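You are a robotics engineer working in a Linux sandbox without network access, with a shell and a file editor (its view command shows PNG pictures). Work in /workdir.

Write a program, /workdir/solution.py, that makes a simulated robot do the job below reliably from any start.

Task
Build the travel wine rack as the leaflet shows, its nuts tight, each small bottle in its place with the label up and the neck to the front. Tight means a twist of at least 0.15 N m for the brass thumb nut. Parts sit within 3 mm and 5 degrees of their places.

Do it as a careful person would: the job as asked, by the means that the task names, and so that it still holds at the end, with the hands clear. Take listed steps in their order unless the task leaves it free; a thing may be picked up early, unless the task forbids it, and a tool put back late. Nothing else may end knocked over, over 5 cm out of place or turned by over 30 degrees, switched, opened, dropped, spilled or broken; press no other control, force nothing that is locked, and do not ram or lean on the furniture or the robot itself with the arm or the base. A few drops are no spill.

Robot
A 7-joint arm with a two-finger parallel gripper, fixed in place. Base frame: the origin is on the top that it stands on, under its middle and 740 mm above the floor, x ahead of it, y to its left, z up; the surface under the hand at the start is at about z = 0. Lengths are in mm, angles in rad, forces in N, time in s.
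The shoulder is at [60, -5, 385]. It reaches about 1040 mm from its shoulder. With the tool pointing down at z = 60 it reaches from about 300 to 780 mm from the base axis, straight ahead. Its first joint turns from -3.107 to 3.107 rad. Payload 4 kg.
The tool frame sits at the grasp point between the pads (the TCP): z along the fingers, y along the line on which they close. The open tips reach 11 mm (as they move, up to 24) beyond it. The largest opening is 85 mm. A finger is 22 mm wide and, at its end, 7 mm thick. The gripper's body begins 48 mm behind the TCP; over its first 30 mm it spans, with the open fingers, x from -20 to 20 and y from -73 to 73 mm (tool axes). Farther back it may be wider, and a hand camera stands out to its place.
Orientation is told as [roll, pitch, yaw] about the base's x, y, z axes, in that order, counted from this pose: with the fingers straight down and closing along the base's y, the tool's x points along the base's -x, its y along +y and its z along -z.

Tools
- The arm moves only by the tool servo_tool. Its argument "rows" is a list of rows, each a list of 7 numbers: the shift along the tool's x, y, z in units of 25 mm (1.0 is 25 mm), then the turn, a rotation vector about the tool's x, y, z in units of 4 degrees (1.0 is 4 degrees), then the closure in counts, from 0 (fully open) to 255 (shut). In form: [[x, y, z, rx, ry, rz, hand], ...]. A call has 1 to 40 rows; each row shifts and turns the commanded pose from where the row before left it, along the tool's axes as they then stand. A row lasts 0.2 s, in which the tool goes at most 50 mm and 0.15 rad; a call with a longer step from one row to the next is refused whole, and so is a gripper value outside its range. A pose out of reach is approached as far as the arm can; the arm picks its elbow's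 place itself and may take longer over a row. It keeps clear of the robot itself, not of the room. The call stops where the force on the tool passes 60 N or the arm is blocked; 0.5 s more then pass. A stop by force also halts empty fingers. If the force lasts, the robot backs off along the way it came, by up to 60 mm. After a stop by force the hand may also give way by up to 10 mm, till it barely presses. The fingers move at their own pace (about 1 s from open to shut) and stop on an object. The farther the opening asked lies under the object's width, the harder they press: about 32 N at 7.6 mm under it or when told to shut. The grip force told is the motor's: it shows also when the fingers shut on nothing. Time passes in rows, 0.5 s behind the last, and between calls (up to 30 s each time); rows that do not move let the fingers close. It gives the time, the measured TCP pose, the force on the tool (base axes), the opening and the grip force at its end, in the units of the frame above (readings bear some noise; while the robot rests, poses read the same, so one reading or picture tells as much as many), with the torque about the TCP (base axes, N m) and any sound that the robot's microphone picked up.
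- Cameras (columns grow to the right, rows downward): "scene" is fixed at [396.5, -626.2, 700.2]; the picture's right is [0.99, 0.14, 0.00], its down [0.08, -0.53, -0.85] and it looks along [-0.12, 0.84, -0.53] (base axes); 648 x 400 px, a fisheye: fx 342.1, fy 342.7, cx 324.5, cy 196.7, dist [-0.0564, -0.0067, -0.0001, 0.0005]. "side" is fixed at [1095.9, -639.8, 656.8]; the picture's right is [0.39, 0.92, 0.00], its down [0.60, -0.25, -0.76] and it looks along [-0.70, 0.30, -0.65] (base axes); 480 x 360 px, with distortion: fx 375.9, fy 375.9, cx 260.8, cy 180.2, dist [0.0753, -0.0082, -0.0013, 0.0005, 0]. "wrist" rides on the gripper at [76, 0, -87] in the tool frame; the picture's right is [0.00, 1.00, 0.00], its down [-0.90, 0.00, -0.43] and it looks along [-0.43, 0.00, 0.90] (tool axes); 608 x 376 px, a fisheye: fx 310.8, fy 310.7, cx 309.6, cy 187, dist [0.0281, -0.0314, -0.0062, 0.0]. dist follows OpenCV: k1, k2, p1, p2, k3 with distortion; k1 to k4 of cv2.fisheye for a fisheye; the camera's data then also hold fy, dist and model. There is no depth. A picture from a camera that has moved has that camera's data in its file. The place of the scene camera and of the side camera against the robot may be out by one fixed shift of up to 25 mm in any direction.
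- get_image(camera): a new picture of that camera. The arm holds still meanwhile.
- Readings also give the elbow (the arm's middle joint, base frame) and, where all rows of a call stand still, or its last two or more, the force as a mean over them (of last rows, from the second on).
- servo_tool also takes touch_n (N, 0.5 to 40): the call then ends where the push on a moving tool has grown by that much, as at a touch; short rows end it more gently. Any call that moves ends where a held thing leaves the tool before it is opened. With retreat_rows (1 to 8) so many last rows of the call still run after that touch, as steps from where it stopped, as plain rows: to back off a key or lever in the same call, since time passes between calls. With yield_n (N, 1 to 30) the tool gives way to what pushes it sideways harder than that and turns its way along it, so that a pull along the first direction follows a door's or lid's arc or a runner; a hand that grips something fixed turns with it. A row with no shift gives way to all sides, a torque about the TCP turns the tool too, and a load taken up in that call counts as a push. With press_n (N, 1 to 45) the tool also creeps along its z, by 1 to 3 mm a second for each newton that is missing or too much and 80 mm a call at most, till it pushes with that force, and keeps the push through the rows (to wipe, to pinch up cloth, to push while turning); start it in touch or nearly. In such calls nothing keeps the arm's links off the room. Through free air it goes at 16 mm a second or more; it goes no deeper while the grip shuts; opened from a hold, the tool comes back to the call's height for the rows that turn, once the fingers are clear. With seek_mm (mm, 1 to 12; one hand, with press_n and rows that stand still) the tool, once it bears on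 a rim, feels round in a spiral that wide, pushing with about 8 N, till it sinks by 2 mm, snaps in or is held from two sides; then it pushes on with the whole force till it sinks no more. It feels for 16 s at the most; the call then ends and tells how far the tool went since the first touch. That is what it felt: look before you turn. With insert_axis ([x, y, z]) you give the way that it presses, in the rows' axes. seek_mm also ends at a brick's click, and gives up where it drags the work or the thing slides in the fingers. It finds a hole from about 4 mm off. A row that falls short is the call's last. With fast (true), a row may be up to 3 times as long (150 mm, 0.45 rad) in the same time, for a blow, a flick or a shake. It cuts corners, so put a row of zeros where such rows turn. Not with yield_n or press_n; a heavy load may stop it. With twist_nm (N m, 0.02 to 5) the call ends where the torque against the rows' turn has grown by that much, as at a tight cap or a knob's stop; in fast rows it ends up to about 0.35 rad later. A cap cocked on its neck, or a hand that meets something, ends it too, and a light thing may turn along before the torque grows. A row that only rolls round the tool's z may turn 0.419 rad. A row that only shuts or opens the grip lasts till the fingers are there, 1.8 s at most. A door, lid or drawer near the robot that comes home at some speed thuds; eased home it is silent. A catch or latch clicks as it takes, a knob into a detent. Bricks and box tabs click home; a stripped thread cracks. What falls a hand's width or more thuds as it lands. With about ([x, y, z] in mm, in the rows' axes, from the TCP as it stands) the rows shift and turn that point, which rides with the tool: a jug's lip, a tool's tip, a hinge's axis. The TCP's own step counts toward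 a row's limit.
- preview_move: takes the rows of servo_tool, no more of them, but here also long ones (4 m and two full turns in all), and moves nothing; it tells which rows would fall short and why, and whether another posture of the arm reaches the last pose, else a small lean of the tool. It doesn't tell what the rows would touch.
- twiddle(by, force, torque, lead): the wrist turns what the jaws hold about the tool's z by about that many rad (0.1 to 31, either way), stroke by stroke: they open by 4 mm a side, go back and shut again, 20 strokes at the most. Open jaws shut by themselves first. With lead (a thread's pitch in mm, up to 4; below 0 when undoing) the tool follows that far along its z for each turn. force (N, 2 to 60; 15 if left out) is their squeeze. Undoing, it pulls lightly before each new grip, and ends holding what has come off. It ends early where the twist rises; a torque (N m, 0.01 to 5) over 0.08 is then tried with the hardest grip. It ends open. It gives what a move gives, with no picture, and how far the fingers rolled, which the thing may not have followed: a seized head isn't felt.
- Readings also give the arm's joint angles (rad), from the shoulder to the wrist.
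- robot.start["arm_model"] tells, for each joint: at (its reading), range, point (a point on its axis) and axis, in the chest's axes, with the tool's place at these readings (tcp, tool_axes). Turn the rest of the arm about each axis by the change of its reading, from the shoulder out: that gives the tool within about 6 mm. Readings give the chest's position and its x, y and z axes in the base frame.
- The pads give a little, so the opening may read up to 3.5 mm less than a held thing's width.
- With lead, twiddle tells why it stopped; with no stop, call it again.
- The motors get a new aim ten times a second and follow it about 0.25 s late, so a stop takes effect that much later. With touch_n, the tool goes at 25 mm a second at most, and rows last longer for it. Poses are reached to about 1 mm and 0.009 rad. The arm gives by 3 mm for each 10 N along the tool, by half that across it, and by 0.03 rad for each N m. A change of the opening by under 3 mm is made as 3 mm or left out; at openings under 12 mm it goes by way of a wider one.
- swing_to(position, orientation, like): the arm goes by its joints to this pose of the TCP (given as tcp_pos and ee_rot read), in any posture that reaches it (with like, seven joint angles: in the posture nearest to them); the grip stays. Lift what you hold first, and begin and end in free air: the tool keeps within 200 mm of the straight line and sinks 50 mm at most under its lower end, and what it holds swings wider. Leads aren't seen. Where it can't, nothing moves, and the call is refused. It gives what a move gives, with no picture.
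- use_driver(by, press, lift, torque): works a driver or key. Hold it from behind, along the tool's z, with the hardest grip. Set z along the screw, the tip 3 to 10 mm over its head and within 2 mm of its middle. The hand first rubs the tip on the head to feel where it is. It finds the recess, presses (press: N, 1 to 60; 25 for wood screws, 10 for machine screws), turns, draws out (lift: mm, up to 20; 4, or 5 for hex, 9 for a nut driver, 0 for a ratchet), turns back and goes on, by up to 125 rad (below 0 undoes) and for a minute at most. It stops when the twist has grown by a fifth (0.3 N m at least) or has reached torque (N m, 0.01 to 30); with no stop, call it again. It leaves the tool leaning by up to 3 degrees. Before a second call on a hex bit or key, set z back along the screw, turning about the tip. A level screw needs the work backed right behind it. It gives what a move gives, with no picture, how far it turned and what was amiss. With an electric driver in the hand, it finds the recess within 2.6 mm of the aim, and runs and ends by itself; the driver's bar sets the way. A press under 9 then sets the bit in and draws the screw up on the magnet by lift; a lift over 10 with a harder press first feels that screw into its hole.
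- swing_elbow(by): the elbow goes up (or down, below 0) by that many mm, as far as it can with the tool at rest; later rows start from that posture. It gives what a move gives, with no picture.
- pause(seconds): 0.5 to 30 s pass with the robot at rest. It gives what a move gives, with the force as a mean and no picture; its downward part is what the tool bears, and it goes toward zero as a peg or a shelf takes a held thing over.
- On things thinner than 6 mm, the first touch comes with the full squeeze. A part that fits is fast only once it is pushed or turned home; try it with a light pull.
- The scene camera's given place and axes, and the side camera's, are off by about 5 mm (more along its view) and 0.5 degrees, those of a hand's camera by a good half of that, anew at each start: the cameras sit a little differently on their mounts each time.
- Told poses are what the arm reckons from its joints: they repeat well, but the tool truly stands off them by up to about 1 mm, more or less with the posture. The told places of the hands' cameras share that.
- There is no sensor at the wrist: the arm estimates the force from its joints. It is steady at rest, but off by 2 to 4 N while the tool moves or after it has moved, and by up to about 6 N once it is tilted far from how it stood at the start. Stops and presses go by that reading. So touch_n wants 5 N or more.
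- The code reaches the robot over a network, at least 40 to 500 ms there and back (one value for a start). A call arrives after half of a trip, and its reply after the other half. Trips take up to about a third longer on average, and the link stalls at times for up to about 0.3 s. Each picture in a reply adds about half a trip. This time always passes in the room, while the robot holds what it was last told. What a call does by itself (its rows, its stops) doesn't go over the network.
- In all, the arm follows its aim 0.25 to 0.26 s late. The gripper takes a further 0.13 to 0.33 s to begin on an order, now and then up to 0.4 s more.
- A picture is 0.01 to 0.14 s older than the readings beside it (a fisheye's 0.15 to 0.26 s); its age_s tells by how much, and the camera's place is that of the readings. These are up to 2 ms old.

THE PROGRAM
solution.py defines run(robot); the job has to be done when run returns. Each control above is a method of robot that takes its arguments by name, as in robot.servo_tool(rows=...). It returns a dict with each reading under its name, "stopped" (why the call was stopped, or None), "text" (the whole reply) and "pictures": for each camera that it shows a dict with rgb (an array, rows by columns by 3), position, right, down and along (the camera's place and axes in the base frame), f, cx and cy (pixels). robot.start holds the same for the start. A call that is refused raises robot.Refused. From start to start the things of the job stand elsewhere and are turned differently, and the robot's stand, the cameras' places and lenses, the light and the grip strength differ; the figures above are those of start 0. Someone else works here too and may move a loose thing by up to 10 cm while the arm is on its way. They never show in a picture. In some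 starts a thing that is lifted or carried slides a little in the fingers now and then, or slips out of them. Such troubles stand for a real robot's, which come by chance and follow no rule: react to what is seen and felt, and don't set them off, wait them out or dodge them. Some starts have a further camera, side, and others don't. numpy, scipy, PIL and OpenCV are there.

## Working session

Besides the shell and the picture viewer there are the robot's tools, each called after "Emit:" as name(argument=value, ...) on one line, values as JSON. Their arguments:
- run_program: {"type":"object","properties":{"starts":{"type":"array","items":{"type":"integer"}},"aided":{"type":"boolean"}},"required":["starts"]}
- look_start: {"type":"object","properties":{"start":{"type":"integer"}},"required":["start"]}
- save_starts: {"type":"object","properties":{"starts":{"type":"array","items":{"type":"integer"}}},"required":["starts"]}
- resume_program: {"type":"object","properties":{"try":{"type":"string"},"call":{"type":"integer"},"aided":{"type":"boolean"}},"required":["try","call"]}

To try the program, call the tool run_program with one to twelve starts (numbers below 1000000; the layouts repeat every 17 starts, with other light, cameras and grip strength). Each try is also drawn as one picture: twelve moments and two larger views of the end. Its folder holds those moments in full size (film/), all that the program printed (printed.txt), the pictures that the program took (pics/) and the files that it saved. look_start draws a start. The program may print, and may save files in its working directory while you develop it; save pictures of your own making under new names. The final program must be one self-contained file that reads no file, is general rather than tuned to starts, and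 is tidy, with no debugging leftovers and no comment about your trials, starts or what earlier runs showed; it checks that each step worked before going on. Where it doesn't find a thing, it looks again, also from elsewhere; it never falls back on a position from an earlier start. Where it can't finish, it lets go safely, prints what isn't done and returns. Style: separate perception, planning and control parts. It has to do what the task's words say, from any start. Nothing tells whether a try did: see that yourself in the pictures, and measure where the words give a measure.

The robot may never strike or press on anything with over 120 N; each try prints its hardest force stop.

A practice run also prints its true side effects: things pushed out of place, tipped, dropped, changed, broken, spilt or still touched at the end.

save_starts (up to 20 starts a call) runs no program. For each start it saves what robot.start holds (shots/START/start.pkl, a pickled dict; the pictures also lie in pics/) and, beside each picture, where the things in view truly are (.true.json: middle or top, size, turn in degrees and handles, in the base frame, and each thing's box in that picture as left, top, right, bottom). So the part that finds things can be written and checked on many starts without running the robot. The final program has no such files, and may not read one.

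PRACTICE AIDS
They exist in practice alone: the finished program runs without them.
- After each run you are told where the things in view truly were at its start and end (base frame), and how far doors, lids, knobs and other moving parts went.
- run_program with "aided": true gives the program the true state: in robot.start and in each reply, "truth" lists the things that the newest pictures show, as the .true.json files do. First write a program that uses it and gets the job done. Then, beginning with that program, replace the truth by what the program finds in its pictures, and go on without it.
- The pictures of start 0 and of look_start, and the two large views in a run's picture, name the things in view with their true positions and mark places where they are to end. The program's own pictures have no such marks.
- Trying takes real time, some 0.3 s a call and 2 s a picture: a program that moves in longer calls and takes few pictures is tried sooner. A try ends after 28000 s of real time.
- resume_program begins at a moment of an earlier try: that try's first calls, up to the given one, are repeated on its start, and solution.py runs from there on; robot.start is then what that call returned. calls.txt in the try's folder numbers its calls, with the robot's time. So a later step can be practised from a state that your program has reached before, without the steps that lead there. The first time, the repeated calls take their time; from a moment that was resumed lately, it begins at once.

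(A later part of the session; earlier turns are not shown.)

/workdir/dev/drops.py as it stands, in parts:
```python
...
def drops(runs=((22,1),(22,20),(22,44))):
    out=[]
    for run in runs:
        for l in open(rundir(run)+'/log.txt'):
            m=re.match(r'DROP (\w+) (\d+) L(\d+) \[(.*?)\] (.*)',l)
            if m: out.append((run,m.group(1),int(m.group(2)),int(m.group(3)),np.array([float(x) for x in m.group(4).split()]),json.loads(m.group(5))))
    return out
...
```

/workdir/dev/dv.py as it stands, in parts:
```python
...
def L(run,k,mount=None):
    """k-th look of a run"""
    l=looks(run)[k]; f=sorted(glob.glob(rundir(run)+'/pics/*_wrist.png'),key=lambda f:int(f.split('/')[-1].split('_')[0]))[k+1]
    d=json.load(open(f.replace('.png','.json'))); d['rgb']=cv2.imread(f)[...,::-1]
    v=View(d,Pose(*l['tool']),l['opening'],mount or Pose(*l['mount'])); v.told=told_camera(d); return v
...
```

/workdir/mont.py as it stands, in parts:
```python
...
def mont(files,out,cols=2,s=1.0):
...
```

```bash
cd /workdir && cat src/s_job.py; echo ------; cat dev/dbg.py; echo ------; cat dev/dv.py; echo -----; cat dev/drops.py dev/f1.py dev/e19.py; echo ----; cat dev/ed.py b.sh; ls dev
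```

```text
# =============================================================================
# The job
# =============================================================================
TRIES = 6


class Builder:
    """Follows the leaflet, step by step."""

    def __init__(self, robot):
        self.arm, self.scene = Arm(robot), Scene()
        self.hands = Handler(self.arm, self.scene)
        self.steps = [("two lower rails", RAILS, rail_places(LOWER_Z)),
                      ("the lower bottles", BOTTLES, bottle_places(LOWER_ROW, LOWER_Z)),
                      ("four spacers", SPACERS, rod_places(SPACER_Z)),
                      ("two upper rails", RAILS, rail_places(UPPER_Z)),
                      ("four nuts", NUTS, rod_places(NUT_Z)),
                      ("the upper bottles", BOTTLES, bottle_places(UPPER_ROW, UPPER_Z))]

    def survey(self):
        self.hands.find_kit(self.hands.find_base())

    def build(self):
        while self.steps:
            _, kind, places = self.steps[0]
            mishaps, shaken, checked = 0, False, False
            while not checked:
                try:
                    if shaken:
                        self.recover(places)
                    elif self.open_places(places):
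                        self.advance(kind, self.open_places(places))
                    else:
                        self.check(places)
                        checked = True
                    shaken = False
                except Mishap as mishap:
                    print(f"Trying again: {mishap}.")
                    mishaps, shaken = mishaps + 1, True
                    if mishaps > TRIES:
                        raise
            self.steps.pop(0)

    def in_place(self, places):
        """The fitted parts at these places."""
        points = self.scene.base.pose([place.p for place in places.values()])
        return [part for part in self.scene.parts if part.fitted and np.linalg.norm(points - part.pose.p, axis=1).min() < 15]

    def check(self, places):
        self.hands.inspect(self.in_place(places))
        if self.open_places(places):
            raise Mishap("a part is not in its place")

    def open_places(self, places):
        fitted = [part.pose.p for part in self.scene.parts if part.fitted and not part.slack]
        return {name: place for name, place in places.items()
                if all(np.linalg.norm(self.scene.base.pose(place.p) - point) > 10 for point in fitted)}

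    def plan(self, kind, places):
        scene = self.scene
        goals = {name: scene.base.pose @ place for name, place in places.items()}
        if kind is BOTTLES:
            return plan_bottles(scene, goals)
        goal = next(iter(goals.values()))
        moves = [plan_move(scene, part, [goal]) for part in scene.loose(kind)]
        return min(filter(None, moves), key=lambda move: move.cost, default=None)

    def advance(self, kind, places):
        """Makes one move towards filling these places."""
        for part in self.scene.parts:
            if part.fitted and part.slack:
                return self.hands.tighten(part)
        move = self.plan(kind, places)
        if move is None:
            raise Trouble(f"no {kind.name} can be brought to its place")
        place = self.scene.base.pose.inverse @ move.goal
        if kind is BOTTLES and np.linalg.norm(move.goal.p - move.start.p) < 10:
            return self.hands.adjust(move)
        self.hands.take(move)
        if kind is NUTS:
            self.hands.perch(place)
        elif kind is not BOTTLES:
            self.hands.thread(place)
        elif place.p[2] > SPACER_Z:
            self.hands.cradle(place)
        else:
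            self.hands.park(move.goal)

    def recover(self, places):
        """Frees the hand, and looks again where things may have changed."""
        scene, hands = self.scene, self.hands
        spots = [hands.move.start.p]
        if scene.held and not hands.holding():
            spots.insert(0, self.arm.tool.p)
        hands.free()
        self.arm.set_opening(OPEN)
        if hands.move.part.fitted:
            hands.inspect([part for part in self.in_place(places) if part.slack])
        if scene.missing() or not hands.move.part.fitted:
            hands.review(spots)


def run(robot):
    builder = Builder(robot)
    try:
        builder.survey()
        builder.build()
        print("The rack is built.")
    except Trouble as trouble:
        print(f"Stopped: {trouble}. Not done: {', '.join(step[0] for step in builder.steps)}.")
    finally:
        with suppress(Trouble):
            builder.hands.retire()
------


import json, pickle, os, sys, copy, glob
np.set_printoptions(precision=2,suppress=True,linewidth=200)
def ps(p): return np.concatenate([p.p,np.degrees(Rotation.from_matrix(p.R).as_euler('xyz'))])
def fm(a,n=1): return '['+' '.join('%.*f'%(n,x) for x in a)+']'
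NL=[0]; NC=[0]; LOG=open('log.txt','w',buffering=1)
def log(*a): print(*a,file=LOG)
_look=Arm.look
def _dlook(a):
    v=_look(a); NL[0]+=1; NC[0]+=1
    with open('looks.txt','a') as f: f.write(json.dumps(dict(tool=[v.tool.p.tolist(),v.tool.R.tolist()],opening=v.opening,mount=[v.mount.p.tolist(),v.mount.R.tolist()],t=a.reply['t']))+'\n')
    return v
Arm.look=_dlook
def show(a,tag=''):
    l=a.reply; log('   ',tag,'c%d t%.0f'%(NC[0],l['t']),fm(l['tcp_pos']),'e',fm(a.error()*[1,1,1,57.3,57.3,57.3]),'F',fm(l['contact_force']),'T',fm(l['wrist_torque'],2),'w',l['gripper_width'],'g%.0f'%l['grip_force'],'el%.0f'%elbow_swerve(l['elbow'],a.tool),'J',fm(np.array(a.joints)[[2,6]],2),'%.2f'%wrist_roll(a.tool),(l.get('stopped') or '').replace('stopped in row','r').replace('the force on the tool changed by as much as was asked','touch').split('; the commanded')[0][:160])
_note=Arm._note
def _dnote(a,r):
    NC[0]+=1; x=_note(a,r); t=r.get('text','')
    for w in ('thud','click','crack','heard','sound'):
        if w in t: log('    SOUND c%d'%NC[0],t[max(0,t.index(w)-60):t.index(w)+80].replace('\n',' ')); break
    return x
Arm._note=_dnote; NC[0]=-1
_follow=Arm.follow
def _dfollow(a,poses,**how):
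    r=_follow(a,poses,**how); OP.append((a.opening,a.torque[2]))
    if r or how or np.abs(a.error()[:3]).max()>25: show(a,'>'+','.join('%s'%k[:2] for k in how))
    return r
Arm.follow=_dfollow
def wrapm(cls,name,before=None,after=None):
    f=getattr(cls,name)
    def g(s,*a,**k):
        if before: before(s,*a,**k)
        r=f(s,*a,**k)
        if after: after(s,r,*a,**k)
        return r
    setattr(cls,name,g)
QUIET=[0]; ALL=[0]; OP=[]
wrapm(Arm,'grip',after=lambda a,r,w:QUIET[0] or show(a,'grip%d'%w))
wrapm(Arm,'land',after=lambda a,r,*x,**k:show(a,'land%d'%r))
wrapm(Arm,'call',after=lambda a,r,t,**k:show(a,t+' %s'%r.get('fingers rolled','')))
_fit=Scene.fit
def _dfit(s,part,views,slack,search=None):
    f=_fit(s,part,views,slack,search)
    if len(views)<=2 or f.quality>.6 or ALL[0]: log('  L%d'%(NL[0]-1),'HELD' if part is s.held else '',part,fm(ps(part.pose.inverse@f.pose)),'q%.2f'%f.quality,' '.join('%s%.1f'%(k,v) for k,v in sorted(f.shares.items())))
    return f
Scene.fit=_dfit
wrapm(Scene,'calibrate',after=lambda s,r,v,p:log('calib',r,fm(v[0].mount.p),fm(ps(s.base.pose)) if s.base else ''))
wrapm(Scene,'find_parts',after=lambda s,r,v,c,*x:log('find',fm(c),'missing',[(k.name,c) for k,c in s.missing()]))
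wrapm(Handler,'take',before=lambda s,m:log('== TAKE',m.part,fm(ps(m.start)),'to',fm(ps(s.scene.base.pose.inverse@m.goal)),'pitch,roll',fm(np.degrees(np.arcsin(m.grasp.tool.R[2,:2]))),'c%d'%NC[0]))
wrapm(Handler,'feel',after=lambda s,r,*a:s.scene.held and log('      z %.1f'%s.held_z()))
wrapm(Handler,'stroke',before=lambda *a:(QUIET.__setitem__(0,1),OP.clear()),after=lambda s,r,n,g,y:(QUIET.__setitem__(0,0),log('   stroke c%d t%.0f z%.1f'%(NC[0],s.arm.reply['t'],n.pose.p[2]),r,' '.join('%.1f/%.2f'%o for o in OP if o[0]<25))))
wrapm(Handler,'tighten',before=lambda s,n:log('== TIGHTEN',fm(n.pose.p),'lean %.2f'%plan_stroke(n.pose.p)[0].lean,len(plan_stroke(n.pose.p)[1]),'c%d'%NC[0]))
wrapm(Surveyor,'inspect',before=lambda s,p:log('== INSPECT c%d'%NC[0]))
wrapm(Scene,'rod_offset',after=lambda s,r,v,p:log('  stub',fm(r@s.base.pose.R.T@v.tool.R)))
wrapm(Scene,'inspect',before=lambda *a:ALL.__setitem__(0,1),after=lambda *a:ALL.__setitem__(0,0))
_mi=Trouble.__init__
def _dmi(e,*a): log('!! MISHAP c%d'%NC[0],*a); _mi(e,*a)
Trouble.__init__=_dmi
KINDS={k.name:k for k in (BASE,RAILS,SPACERS,NUTS,BOTTLES)}
def _dump(b,*a):
    sc=b.scene; P=lambda p:(p.p,p.R); a=b.arm
    pickle.dump(dict(base=P(sc.base.pose),parts=[(p.kind.name,P(p.pose),p.colour,(p.fitted,p.slack),[(v.rgb,P(v.tool),v.opening) for v in p.views] if p.kind is NUTS and not p.fitted else []) for p in sc.parts],beds=[P(p) for p in sc.beds],bench=sc.bench,mount=P(a.mount),aim=P(a.aim),closure=a.closure,steps=len(b.steps),pic={k:v for k,v in PIC.items() if k!='rgb'}),open('ck%04d.pkl'%NC[0],'wb'))
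wrapm(Builder,'advance',before=_dump)
PIC={}
_run=run
def run(robot):
    ck=open('/workdir/dev/resume').read().strip() if os.path.exists('/workdir/dev/resume') else ''
    if not ck: PIC.update(robot.start['pictures']['wrist']); return _run(robot)
    d=pickle.load(open('/workdir/runs/'+ck,'rb')); NC[0]=int(ck[-8:-4])-1; PIC.update(d['pic'])
    robot.start['pictures']={'wrist':d['pic']}
    def survey(b):
        sc,a=b.scene,b.arm; sc.base=Part(BASE,Pose(*d['base'])); sc.beds=[Pose(*p) for p in d['beds']]; sc.bench=d.get('bench'); a.mount=Pose(*d['mount']); a.aim=Pose(*d['aim']); a.closure=d['closure']
        for k,p,c,f,vs in d['parts']:
            sc.parts.append(Part(KINDS[k],Pose(*p),c,[View(dict(d['pic'],rgb=r),Pose(*t),o,a.mount) for r,t,o in vs])); sc.parts[-1].fitted,sc.parts[-1].slack=f if isinstance(f,tuple) else (f,k=='nut')
        b.steps=b.steps[-d['steps']:]
        if sc.bench is None: sc.bench=bench_outline(sc.others()+[Part(BOTTLES,p) for p in sc.beds])
    Builder.survey=survey
    _run(robot)
------
import sys,glob,json,time; sys.path.insert(0,'/workdir'); sys.path.insert(0,'/workdir/dev')
from mont import mont
for f in sorted(glob.glob('/workdir/src/[a-z]_*.py')): exec(compile(open(f).read(),f,'exec'))
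np.set_printoptions(precision=2,suppress=True,linewidth=170)
M0=np.array([-1.04,-2.27,-2.11,-5.19e-3,.73e-3,2.37e-3])
CAMT=Pose([76,0,-87.],np.array([[0,1,0],[-.9026,0,-.4305],[-.4305,0,.9026]]).T)
def LV(f,mount=M0,opening=85.3):
    d=json.load(open(f.replace('.png','.json'))); d['rgb']=cv2.imread(f)[...,::-1]
    return View(d,told_camera(d)@CAMT.inverse,opening,CAMT.nudged(mount))
def V(run,n,**k): return LV(glob.glob(f'/workdir/runs/{run:03d}_*/pics/{n:03d}_wrist.png')[0],**k)
def rundir(run): return glob.glob(f'/workdir/runs/{run[0]:03d}_start{run[1]}' if isinstance(run,tuple) else f'/workdir/runs/{run:03d}_*')[0]
def looks(run): return [json.loads(l) for l in open(rundir(run)+'/looks.txt')]
def L(run,k,mount=None):
    """k-th look of a run"""
    l=looks(run)[k]; f=sorted(glob.glob(rundir(run)+'/pics/*_wrist.png'),key=lambda f:int(f.split('/')[-1].split('_')[0]))[k+1]
    d=json.load(open(f.replace('.png','.json'))); d['rgb']=cv2.imread(f)[...,::-1]
    v=View(d,Pose(*l['tool']),l['opening'],mount or Pose(*l['mount'])); v.told=told_camera(d); return v
def draw(view,items,s=2,crop=None,mask=False):
    im=cv2.resize(view.rgb[...,::-1],None,fx=s,fy=s,interpolation=cv2.INTER_CUBIC)
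    if mask: im[cv2.resize((~view.free).astype(np.uint8),None,fx=s,fy=s,interpolation=0)>0,2]//=3
    allp=[]
    for shape,pose in items:
        for e in shape(pose.inverse(view.camera.p)):
            P=(view.project(pose(e.points))+.5)*s-.5; allp.append(P)
            for u in P: cv2.circle(im,(int(round(u[0])),int(round(u[1]))),1 if s>2.5 else 0,(255,0,255),-1)
    if crop:
        c=np.concatenate(allp).mean(0); im=cv2.getRectSubPix(im,(crop,crop),(float(c[0]),float(c[1])))
    return im
def ps(p): return np.concatenate([p.p,np.degrees(Rotation.from_matrix(p.R).as_euler('xyz'))])
def bytag(shape,views,pose):
    """median edge offset in mm-ish per tag, outward positive"""
    o={}
    for v in views:
        p=Probes(v,shape(pose.inverse(v.camera.p)),pose,5.)
        if not p.count: continue
        off,s=p.peaks(2.5); sc=np.linalg.norm(pose(p.points)-v.camera.p,axis=1)/310
        for t,a,b,c,d,j in zip(p.tags,off,s,p.outward,sc,p.slopes):
            if b>4: o.setdefault(str(t),[]).append(a*c*d if c else a/j[0] if abs(j[0])>.3 else np.nan)
    return {k:(round(float(np.nanmedian(v)),2),len(v)) for k,v in o.items()}

def layout(s):
    th={}
    for f in glob.glob(f'/workdir/shots/{s%17}/pics/*.true.json'):
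        for t in json.load(open(f))['things']: th[(t['name'],tuple(t['centre']))]=t
    P=[]
    for t in th.values():
        n=t['name']; x,y,z=t['centre']; w=np.radians(t['yaw'])
        if 'base' in n: rack=Part(BASE,Pose.flat(x,y,0,w))
        elif 'bottle' in n: P.append(Part(BOTTLES,Pose.flat(x,y,29.5,w+np.pi/2),n.split()[1].split('-')[0]))
        elif 'rail' in n: P.append(Part(RAILS,Pose.flat(x,y,5,w)))
        elif 'spacer' in n: P.append(Part(SPACERS,Pose.flat(x,y,5,w)))
    S=[p for p in P if p.kind is SPACERS]
    for a in S:
        for b in S:
            d=b.pose.p-a.pose.p
            if 40<np.linalg.norm(d)<60 and d@a.pose.R[:,1]<0: P+=[Part(NUTS,b.pose.shifted(-50*k*a.pose.R[:,1])) for k in (1,2)]
    return rack,P

import pickle,re
KINDS={k.name:k for k in (BASE,RAILS,SPACERS,NUTS,BOTTLES)}
def CK(run,c):
    d=pickle.load(open(rundir(run)+'/ck%04d.pkl'%c,'rb')); sc=Scene(); sc.base=Part(BASE,Pose(*d['base'])); sc.beds=[Pose(*p) for p in d['beds']]
    for k,p,col,f,vs in d['parts']:
        sc.parts.append(Part(KINDS[k],Pose(*p),col)); sc.parts[-1].fitted,sc.parts[-1].slack=f if isinstance(f,tuple) else (f,False)
    sc.bench=d.get('bench')
    if sc.bench is None: sc.bench=bench_outline(sc.others()+[Part(BOTTLES,p) for p in sc.beds])
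    return sc
def episodes(run):
    """(header, call, lines)"""
    out=[]
    for l in open(rundir(run)+'/log.txt'):
        if l.startswith('=='): out.append((l.strip(),int(re.search(r'c(\d+)$',l.strip()).group(1)),[]))
        elif out: out[-1][2].append(l.rstrip())
    return out
-----
exec(open('/workdir/dev/dv.py').read())
def drops(runs=((22,1),(22,20),(22,44))):
    out=[]
    for run in runs:
        for l in open(rundir(run)+'/log.txt'):
            m=re.match(r'DROP (\w+) (\d+) L(\d+) \[(.*?)\] (.*)',l)
            if m: out.append((run,m.group(1),int(m.group(2)),int(m.group(3)),np.array([float(x) for x in m.group(4).split()]),json.loads(m.group(5))))
    return out
def crop(v,p,s=2.0,w=200):
    u=v.project(np.array(p,float)); im=cv2.resize(v.rgb[...,::-1],None,fx=s,fy=s,interpolation=cv2.INTER_CUBIC)
    return cv2.getRectSubPix(im,(w,w),(float(u[0]*s),float(u[1]*s)))
exec(open('/workdir/dev/drops.py').read())
D=drops(); S=[(D[i][0],D[i][3],D[i][4],KINDS[D[i][1]]) for i in (3,5,6,16,27,28,29)]+[((20,146),68,np.array([98,-242,5.]),SPACERS)]
S+=[(D[i][0],D[i][3],D[i][4],RAILS) for i in (21,32,33)]
if __name__=='__main__':
  ims=[]
  for run,n,c,kind in S:
    views=[L(run,n+i) for i in range(4)]; t=time.time(); g=Ground(views,c,130,2.0); G=g.fallen(kind,6); t1=time.time()-t; sc=Scene(); F=[]
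    for s,p in G[:8]:
        f=sc.fit(Part(FALLEN[kind],p),views,[6,6,6,.3*(kind is RAILS),.3 if kind is not RAILS else .02,.2],[5,4,5,0,.2,.12] if kind is not RAILS else [8,5,4,.15,0,.03]); F.append((f.quality,s,ps(p),f))
    print(run,n,'%.1fs %.1fs'%(t1,time.time()-t))
    for q,s,p,f in sorted(F,key=lambda x:-x[0])[:3]: print('   q%.2f s%.2f'%(q,s),p.round(0),ps(f.pose).round(0),' '.join('%s%.1f'%x for x in sorted(f.shares.items())))
    f=max(F,key=lambda x:x[0])[3]
    ims+=[draw(v,[(FALLEN[kind].outline,f.pose)],2.6 if kind is not RAILS else 1,230) for v in views[1:3]]
  mont(ims,'v/m.png',6)


def run(robot):
    b=Builder(robot); b.survey(); a,sc,h=b.arm,b.scene,b.hands
    rng=np.random.default_rng(int(abs(robot.start['tcp_pos'][0])*10))
    out=[]
    order=sc.loose(NUTS)+sc.loose(SPACERS)+sc.loose(RAILS)
    for part in order:
        try:
            m=plan_move(sc,part,[part.pose])
            if m is None: continue
            h.take(m)
            top=aloft(a.aim,CRUISE_Z); poses=path(a.aim,top,a.joints[6],45.)
            k=int(rng.integers(0,len(poses)+1))
            rows=a._rows(poses[:k]); a.set_opening(m.grasp.opening); rows+=a._rows(poses[k:]+[top]*3)
            r=a._use('servo_tool',rows=rows); a.aim=a.tool; sc.held=None; sc.parts.remove(part); a.set_opening(OPEN)
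            n=NL[0]; h.look_round(m.start.p,NEAR_Z)
            t=[x for x in a.robot.get_image(camera='wrist').get('truth',[]) if part.kind.name in x['name'] and np.linalg.norm(np.array(x['centre'])-m.start.p)<200]; NL[0]+=0
            with open('looks.txt','a') as f: f.write(open('looks.txt').readlines()[-1])
            NL[0]+=1
            log('DROP',part.kind.name,k,'L%d'%n,fm(m.start.p),json.dumps([[x['centre'],x.get('size'),x.get('yaw')] for x in t]))
        except Trouble as e:
            log('skip',e); h.free()
    h.retire()
----
def _f(f): return '/workdir/src/'+f+('' if f.endswith('.py') else '.py')
def sub(f,a,b,n=1):
    s=open(_f(f)).read(); assert a in s,(f,a); open(_f(f),'w').write(s.replace(a,b,n))
def between(f,a,b,new):
    s=open(_f(f)).read(); i=s.index(a); j=s.index(b,i) if b else len(s); open(_f(f),'w').write(s[:i]+new+s[j:])
#!/bin/bash
cd /workdir; cat src/[a-z]_*.py "$@" > solution.py; python3 -m py_compile solution.py
after.py
ba.py
camt.py
crop.py
ctx.sh
dbg.py
drops.py
dv.py
e1.py
e14.py
e15.py
e16.py
e17.py
e18.py
e19.py
e2.py
e3.py
e4.py
e5.py
e6.py
e7.py
e8.py
e9.py
ed.py
ev.sh
f1.py
lg.sh
lib0.py
lib1.py
perch.py
plan.py
r1.py
resume
s1.py
s10.py
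s11.py
s12.py
s13.py
s14.py
s15.py
s16.py
s17.py
s18.py
s2.py
s3.py
s4.py
s5.py
s6.py
s7.py
s8.py
s9.py
slide.py
t1.py
t2.py
t3.py
tab.py
tw.py
```

```bash
cd /workdir && cat dev/r1.py; cat dev/plan.py; cat dev/ev.sh dev/ctx.sh dev/lg.sh; ls runs; cat mont.py; df -h . | tail -1
```

```text
exec(open('/workdir/dev/dv.py').read())
CASES=[((20,131),27,[101.9,-461.7]),((20,134),27,[124,-462]),((20,132),35,[107,-407]),((16,102),83,[681,-409]),((20,130),76,[0,-409]),((20,134),81,[712,-463])]
for run,k,c in CASES:
    views=[L(run,k+i) for i in range(4)]; sc=Scene(); g=Ground(views,c,240,2.0); print(run)
    for s,p in g.rails(5):
        o=[]
        for dy in (0,-12,12):
            f=sc._try_guess(RAILS,p.nudged([0,dy,0,0,0,0]),views); o.append('%s q%.2f'%(ps(f.pose)[[0,1,2,5]].round(0),f.quality))
            if f.quality>.62: o[-1]+=' '+' '.join('%s%.1f'%x for x in sorted(f.shares.items()))
        if s>.25: print('  %.2f'%s,ps(p)[[0,1,5]].round(0),'|'.join(o))
exec(open('/workdir/dev/dv.py').read())
class R: pass
for s in ([int(a) for a in sys.argv[1:]] or range(17)):
    sc=Scene(); sc.base,sc.parts=layout(s); sc.beds=[b.pose for b in sc.loose(BOTTLES)]; sc.bench=bench_outline(sc.others())
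    Arm=lambda r:None
    b=Builder(None); b.scene=sc; o=[]; t=time.time(); wx=1e9
    for name,kind,places in b.steps:
        o.append('|')
        while b.open_places(places):
            m=b.plan(kind,b.open_places(places))
            if m is None: o.append('FAIL'); break
            pl=sc.base.pose.inverse@m.goal; m.part.pose=m.goal; m.part.fitted=pl.p[2]>40 or kind is not BOTTLES; m.part.slack=False
            for p in (m.start,m.goal): wx=min(wx,(p@m.grasp.tool)([0,0,-WRIST_BACK])[0]-min(q.p[0] for q in sc.beds))
            o.append((m.part.colour or '')[:1]+('%.0f'%np.degrees(np.arccos(-m.grasp.tool.R[2,2])))+('p' if not m.part.fitted else '')+('*%.0f'%np.degrees(plan_stroke(m.goal.p)[0].lean) if kind is NUTS and plan_stroke(m.goal.p)[0].lean else ''))
    print(s,' '.join(o),'wx %.0f'%wx,'%.0fs'%(time.time()-t),flush=True)
#!/bin/bash
# ev.sh run [from-pattern]: the main events
grep -E '^(==|!!|find|    SOUND)' /workdir/runs/$1/log.txt | sed -e 's/-0\.0\b/0/g; s/\b0\.0\b/0/g; s/; the commanded.*//; s/pitch,roll //; s/\(SOUND c[0-9]*\).*heard:/\1/' | cut -c1-${W:-120} | awk '/^find/{n++; if(n>1){last=$0; next}} !/^find/{if(n>1)print last" (x"n")"; n=0} {print}' | sed -n "/${2:-==}/,\$p"
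#!/bin/bash
# ctx.sh run before after [n-th]
f=/workdir/runs/$1/log.txt
n=$(grep -n '^!! ' $f | sed -n "${4:-1}p" | cut -d: -f1)
sed -n "$((n-$2)),$((n+$3))p" $f | sed -e 's/ T \[[^]]*\]//' -e 's/-0\.0\b/0/g; s/\b0\.0\b/0/g' | cut -c1-${W:-150}
#!/bin/bash
# lg.sh run from-call to-call
awk -v a=$2 -v b=$3 '{if(match($0,/ c[0-9]+/)){c=substr($0,RSTART+2,RLENGTH-2)+0} if(c>=a&&c<=b)print}' /workdir/runs/$1/log.txt | sed -e 's/ T \[[^]]*\]//' -e 's/ e \[[^]]*\]//' -e 's/ el[0-9]* J .*\] [-0-9.]*//' -e 's/-0\.0\b/0/g; s/\b0\.0\b/0/g; s/^ *//; s/\(SOUND c[0-9]*\).*heard:/\1/' | grep -v swing_elbow | cut -c1-${W:-130}
002_start1
003_start0
004_start0
005_start0
006_start0
007_start0
008_start0
009_start0
010_start0
011_start0
012_start21
012_start23
012_start25
012_start26
012_start27
012_start29
012_start30
012_start33
013_start37
013_start38
014_start38
015_start0
016_start102
016_start103
016_start104
016_start105
016_start106
016_start107
016_start108
016_start109
016_start110
016_start111
016_start112
016_start113
017_start38
018_start124
018_start129
019_start0
020_start120
020_start122
020_start123
020_start126
020_start127
020_start130
020_start131
020_start132
020_start133
020_start134
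020_start135
020_start146
021_start0
022_start1
022_start20
022_start44
import sys, cv2, numpy as np
def mont(files,out,cols=2,s=1.0):
    ims=[cv2.imread(f) if isinstance(f,str) else f for f in files]
    ims=[cv2.resize(i,None,fx=s,fy=s,interpolation=cv2.INTER_CUBIC) for i in ims]
    h=max(i.shape[0] for i in ims); w=max(i.shape[1] for i in ims)
    rows=(len(ims)+cols-1)//cols
    M=np.zeros((rows*h,cols*w,3),np.uint8)
    for k,i in enumerate(ims):
        M[(k//cols)*h:(k//cols)*h+i.shape[0],(k%cols)*w:(k%cols)*w+i.shape[1]]=i
    cv2.imwrite(out,M)
if __name__=='__main__':
    mont(sys.argv[4:],sys.argv[1],int(sys.argv[2]),float(sys.argv[3]))
/dev/vda        252G  6.3G   75G   8% /
```

```bash
cd /workdir && export OMP_NUM_THREADS=1 && python3 dev/r1.py 2>&1 | cut -c1-260; python3 - <<'E'
exec(open('/workdir/dev/dv.py').read())
C=[((20,131),27),((20,134),27),((20,132),35),((16,102),83),((20,130),76),((20,134),81)]
mont([L(r,k+1).rgb[...,::-1] for r,k in C],'v/m.png',3,0.9)
E
```

```text
(20, 131)
  0.80 [  98. -422.    0.] [  96. -425.    5.    0.] q0.56|[  96. -432.    5.   -1.] q0.92 end0.8 foot0.7 hole1.0 lip1.0 ridge1.0 top0.9|[ 101. -408.    5.    0.] q0.93 end0.7 foot0.4 hole1.0 lip1.0 ridge1.0 top1.0
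  0.70 [  64. -422.    0.] [  52. -425.    0.    0.] q0.35|[  71. -431.    5.   -0.] q0.48|[  59. -409.    5.    0.] q0.52
  0.67 [ 322. -264.  100.] [ 309. -266.    5.   99.] q0.42|[ 321. -259.    5.   97.] q0.29|[ 310. -278.    5.   99.] q0.43
  0.66 [ 330. -302.  100.] [ 327. -306.    0.  102.] q0.30|[ 333. -294.    5.   99.] q0.31|[ 315. -295.    5.   99.] q0.42
  0.61 [ 126. -422.    0.] [ 121. -425.    5.    0.] q0.42|[ 121. -432.    5.   -1.] q0.49|[ 127. -408.    5.    0.] q0.58
(20, 134)
  0.74 [ 120. -526.    0.] [ 112. -521.    5.   -4.] q0.33|[ 125. -541.    5.   -0.] q0.33|[ 125. -509.    5.    2.] q0.45
  0.68 [ 122. -420.    2.] [ 120. -425.    5.    2.] q0.62|[ 121. -432.    5.    2.] q0.94 end1.0 foot0.7 hole1.0 lip0.9 ridge0.9 top1.0|[ 123. -409.    5.    2.] q0.92 end0.9 foot0.3 hole1.0 lip0.9 ridge1.0 top1.0
  0.67 [  90. -526.    0.] [  83. -519.    5.   -4.] q0.34|[  89. -541.    5.   -0.] q0.32|[  88. -510.    5.    2.] q0.44
  0.63 [  26. -530.    2.] [  26. -531.    0.   -0.] q0.27|[  32. -540.    5.   -0.] q0.32|[  20. -518.    5.    2.] q0.41
  0.61 [ 146. -420.    2.] [ 135. -424.    5.    2.] q0.47|[ 133. -432.    5.    2.] q0.61|[ 148. -408.    5.    2.] q0.60
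(20, 132)
  0.95 [ 113. -431.    4.] [ 110. -429.    5.    3.] q0.96 end1.0 foot1.0 hole1.0 lip0.9 ridge0.8 top1.0|[ 112. -446.    5.    3.] q0.53|[ 110. -413.    5.    3.] q0.40
  0.78 [ 335. -181.   82.] [ 338. -177.    5.   83.] q0.40|[ 338. -177.    5.   83.] q0.40|[ 311. -186.    5.   82.] q0.39
  0.75 [ 325. -223.   80.] [ 327. -229.    5.   83.] q0.77 end0.3 foot0.8 hole0.4 lip0.8 ridge0.8 top0.8|[ 333. -225.    5.   83.] q0.57|[ 308. -212.    5.   83.] q0.37
  0.63 [ 175. -425.    4.] [ 178. -426.    5.    3.] q0.74 end0.1 foot0.8 hole0.3 lip0.8 ridge0.7 top0.8|[ 178. -442.    5.    3.] q0.44|[ 177. -410.    5.    3.] q0.35
  0.61 [ 319. -255.   78.] [ 323. -247.    5.   76.] q0.28|[ 322. -261.    5.   82.] q0.32|[ 300. -254.    5.   83.] q0.30
(16, 102)
  0.88 [ 687. -451.    0.] [ 684. -446.    5.    0.] q0.60|[ 682. -462.    5.    0.] q0.91 end0.5 foot0.4 hole1.0 lip1.0 ridge1.0 top1.0|[ 684. -439.    5.   -1.] q0.91 end1.0 foot0.8 hole0.9 lip1.0 ridge0.7 top1.0
  0.52 [ 613. -453.    4.] [ 616. -446.    5.    0.] q0.46|[ 614. -462.    5.    0.] q0.70 end0.2 foot0.4 hole0.3 lip0.8 ridge0.8 top0.8|[ 616. -438.    5.   -1.] q0.68 end0.1 foot0.6 hole0.3 lip0.8 ridge0.6 top0.8
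  0.44 [ 459. -315.   28.] [ 449. -311.    5.   29.] q0.34|[ 468. -316.    0.   30.] q0.28|[ 449. -311.    5.   29.] q0.35
  0.44 [ 443. -321.   30.] [ 443. -315.    5.   30.] q0.32|[ 442. -326.    5.   32.] q0.30|[ 442. -315.    5.   29.] q0.35
  0.44 [ 533. -275.   28.] [ 532. -269.    5.   27.] q0.28|[ 529. -285.    5.   24.] q0.25|[ 531. -269.    5.   27.] q0.27
(20, 130)
  0.76 [ 240. -311.  136.] [ 239. -311.    5.  134.] q0.35|[ 234. -301.    5.  136.] q0.31|[ 234. -308.    5.  133.] q0.36
  0.59 [  14. -295.   98.] [  17. -306.    5.  101.] q0.23|[  34. -302.    0.  100.] q0.25|[  -7. -299.    5.  100.] q0.27
  0.54 [  10. -257.  100.] [   5. -253.    5.  103.] q0.25|[  31. -254.    5.  101.] q0.30|[  -6. -275.    5.  102.] q0.28
  0.48 [  -8. -415.    0.] [  -1. -411.    5.   -0.] q0.91 end0.9 foot0.7 hole1.0 lip0.9 ridge0.8 top1.0|[   2. -427.    5.   -0.] q0.35|[  -1. -411.    5.   -0.] q0.91 end0.9 foot0.7 hole1.0 lip0.9 ridge0.9 top1.0
  0.47 [  -2. -191.  104.] [  -6. -203.    5.  102.] q0.18|[  17. -187.    5.  105.] q0.29|[ -24. -188.    5.  102.] q0.25
(20, 134)
  0.94 [ 788. -409.    0.] [ 781. -409.    5.   -0.] q0.99 end1.0 foot1.0 hole1.0 lip1.0 ridge0.9 top1.0|[ 777. -425.    5.   -0.] q0.52|[ 780. -393.    5.   -0.] q0.57
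  0.85 [ 792. -459.  178.] [ 790. -463.    5.  180.] q0.96 end1.0 foot0.9 hole1.0 lip1.0 ridge0.9 top1.0|[ 790. -447.    5.  180.] q0.52|[ 790. -463.    5.  180.] q0.96 end1.0 foot0.9 hole1.0 lip1.0 ridge0.9 top1.0
  0.77 [ 754. -409.    0.] [ 755. -409.    5.   -0.] q0.58|[ 756. -425.    5.   -0.] q0.37|[ 761. -393.    5.   -0.] q0.52
  0.73 [ 756. -459.  178.] [ 764. -463.    5.  180.] q0.54|[ 770. -446.    5. -180.] q0.41|[ 747. -463.    5.  180.] q0.49
  0.73 [ 822. -409.    0.] [ 824. -409.    5.   -0.] q0.54|[ 814. -425.    5.    0.] q0.37|[ 830. -393.    0.   -0.] q0.49
```

View /workdir/v/m.png

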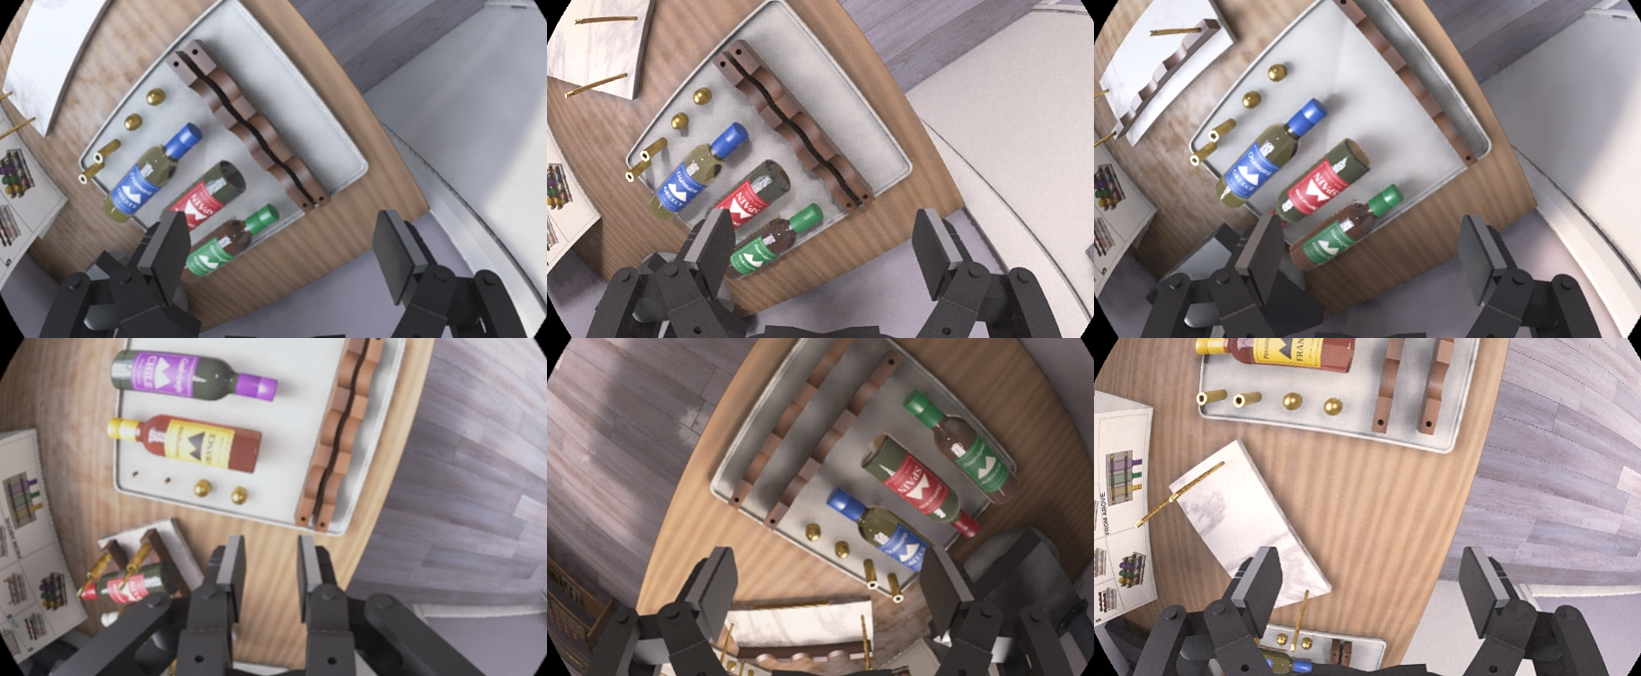

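```bash
cd /workdir && export OMP_NUM_THREADS=1 && grep -n -E '^(==|!!|find)' runs/020_start127/log.txt | tail -32 | cut -c1-130; grep -n -E 'L1(5[5-9]|6[0-9]) ' runs/020_start127/log.txt | cut -c1-130 | head -30; python3 - <<'E'
exec(open('/workdir/dev/drops.py').read())
for i,d in enumerate(drops()):
    if d[1]=='nut': print(i,d[0],d[2],d[3],d[4],d[5])
E
```

```text
385:find [671.9 -272.9 29.5] missing [('nut', None)]
386:find [672.5 -272.8 29.5] missing [('nut', None)]
390:find [430.6 -221.1 52.4] missing [('nut', None)]
393:find [337.0 -178.6 47.6] missing [('nut', None)]
395:find [268.9 -99.0 45.9] missing []
396:== TAKE nut [562.5 -300.9 5.0 -0.0 0.0 -180.0] to [-118.0 40.0 128.0 0.0 0.0 180.0] pitch,roll [-4.0 0.0] c714
399:!! MISHAP c719 the nut is not where it was
404:find [562.5 -300.9 5.0] missing [('nut', None)]
406:find [672.5 -272.8 29.5] missing [('nut', None)]
409:find [672.1 -272.7 29.5] missing [('nut', None)]
416:find [430.6 -221.1 52.4] missing [('nut', None)]
419:find [337.0 -178.6 47.6] missing [('nut', None)]
421:find [268.9 -99.0 45.9] missing []
422:== TAKE nut [562.5 -300.9 5.0 -0.0 0.0 -180.0] to [-118.0 40.0 128.0 0.0 0.0 180.0] pitch,roll [-4.0 0.0] c798
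426:!! MISHAP c805 the nut is not where it was
431:find [562.5 -300.9 5.0] missing [('nut', None)]
434:find [672.1 -272.7 29.5] missing [('nut', None)]
437:find [671.7 -272.6 29.5] missing [('nut', None)]
442:find [430.6 -221.1 52.4] missing [('nut', None)]
446:find [337.0 -178.6 47.6] missing [('nut', None)]
448:find [268.9 -99.0 45.9] missing []
449:== TAKE nut [562.8 -301.3 5.0 -0.0 0.0 -180.0] to [-118.0 40.0 128.0 0.0 0.0 180.0] pitch,roll [-4.0 0.0] c883
452:!! MISHAP c888 the nut is not where it was
458:find [562.8 -301.3 5.0] missing [('nut', None)]
460:find [671.7 -272.6 29.5] missing [('nut', None)]
462:find [671.9 -272.8 29.5] missing [('nut', None)]
467:find [430.6 -221.1 52.4] missing []
468:== TAKE nut [139.7 -337.9 5.0 -0.0 -0.0 15.0] to [-118.0 40.0 128.0 0.0 0.0 180.0] pitch,roll [-4.0 0.0] c937
487:== TIGHTEN [269.3 -99.2 133.9] lean 0.07 19 c963
545:== TAKE nut [133.8 -288.3 5.0 -0.0 0.0 15.0] to [118.0 -40.0 128.0 0.0 0.0 180.0] pitch,roll [0.0 0.0] c1261
563:== TIGHTEN [462.9 -256.1 133.7] lean 0.00 20 c1293
578:!! MISHAP c1319 no nut can be brought to its place
371:  L160  nut [-2.6 -4.3 1.0 0.0 -0.0 0.0] q0.75 dome0.9 flank0.7 foot0.6
374:  L161  nut [7.4 -0.7 0.0 -0.0 0.0 -0.0] q0.55 dome0.5 flank0.5 foot0.6
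375:  L162  nut [-1.0 -0.6 -0.0 0.0 -0.0 -0.0] q0.45 dome0.6 flank0.4 foot0.3
380:  L166  bottle [-0.3 3.1 3.1 0.0 0.0 2.0] q0.84 body0.9 cap1.0 collar0.6 crown1.0 heel0.2 label01.0 label11.0 seam0.6
381:  L166  bottle [0.7 1.4 2.7 -0.0 -0.0 1.3] q0.81 body0.6 cap0.8 collar1.0 crown1.0 heel0.4 label00.9 label11.0 seam0.9
382:  L166  nut [0.3 2.6 3.2 0.0 0.0 -0.0] q0.63 dome0.7 flank0.7 foot0.5
0 (22, 1) 0 29 [ 193.8 -362.2    4.9] [[[79.0, -412.0, 20.0], [260.0, 16.0, 30.0], -3.0], [[76.0, -466.0, 20.0], [260.0, 16.0, 30.0], -3.0], [[197.0, -312.0, 16.0], [22.0, 22.0, 22.0], -3.0]]
1 (22, 1) 4 38 [ 196.9 -312.2    4.9] [[[79.0, -412.0, 20.0], [260.0, 16.0, 30.0], -3.0], [[76.0, -466.0, 20.0], [260.0, 16.0, 30.0], -3.0], [[195.0, -310.0, 16.0], [22.0, 22.0, 22.0], 5.0]]
2 (22, 1) 4 47 [ 618.8 -352.6    4.8] [[[731.0, -409.0, 20.0], [260.0, 16.0, 30.0], 0.0], [[731.0, -463.0, 20.0], [260.0, 16.0, 30.0], 0.0]]
11 (22, 20) 0 29 [ 254.7 -347.4    4.8] [[[149.0, -415.0, 20.0], [260.0, 16.0, 30.0], 5.0], [[154.0, -468.0, 20.0], [260.0, 16.0, 30.0], 5.0], [[251.0, -297.0, 16.0], [22.0, 22.0, 22.0], 5.0]]
12 (22, 20) 2 38 [ 250.  -297.8    4.9] [[[149.0, -415.0, 20.0], [260.0, 16.0, 30.0], 5.0], [[154.0, -468.0, 20.0], [260.0, 16.0, 30.0], 5.0], [[252.0, -283.0, 16.0], [22.0, 22.0, 22.0], -6.0]]
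13 (22, 20) 3 47 [ 670.5 -296.5    4.8] [[[783.0, -404.0, 20.0], [260.0, 16.0, 30.0], 0.0], [[782.0, -458.0, 20.0], [260.0, 16.0, 30.0], 0.0]]
14 (22, 20) 2 56 [ 670.3 -346.4    4.9] [[[783.0, -404.0, 20.0], [260.0, 16.0, 30.0], 0.0], [[782.0, -458.0, 20.0], [260.0, 16.0, 30.0], 0.0]]
23 (22, 44) 1 29 [ 107.  -341.5    4.8] [[[0.0, -407.0, 20.0], [260.0, 16.0, 30.0], 5.0], [[4.0, -461.0, 20.0], [260.0, 16.0, 30.0], 5.0], [[103.0, -291.0, 16.0], [22.0, 22.0, 22.0], 5.0]]
24 (22, 44) 0 38 [ 103.3 -291.4    5. ] [[[0.0, -407.0, 20.0], [260.0, 16.0, 30.0], 5.0], [[4.0, -461.0, 20.0], [260.0, 16.0, 30.0], 5.0], [[105.0, -286.0, 16.0], [22.0, 22.0, 22.0], 14.0]]
25 (22, 44) 2 47 [ 518.8 -302.3    4.8] [[[631.0, -409.0, 20.0], [260.0, 16.0, 30.0], 0.0], [[631.0, -463.0, 20.0], [260.0, 16.0, 30.0], 0.0]]
26 (22, 44) 2 56 [ 519.1 -352.1    4.8] [[[631.0, -409.0, 20.0], [260.0, 16.0, 30.0], 0.0], [[631.0, -463.0, 20.0], [260.0, 16.0, 30.0], 0.0]]
```

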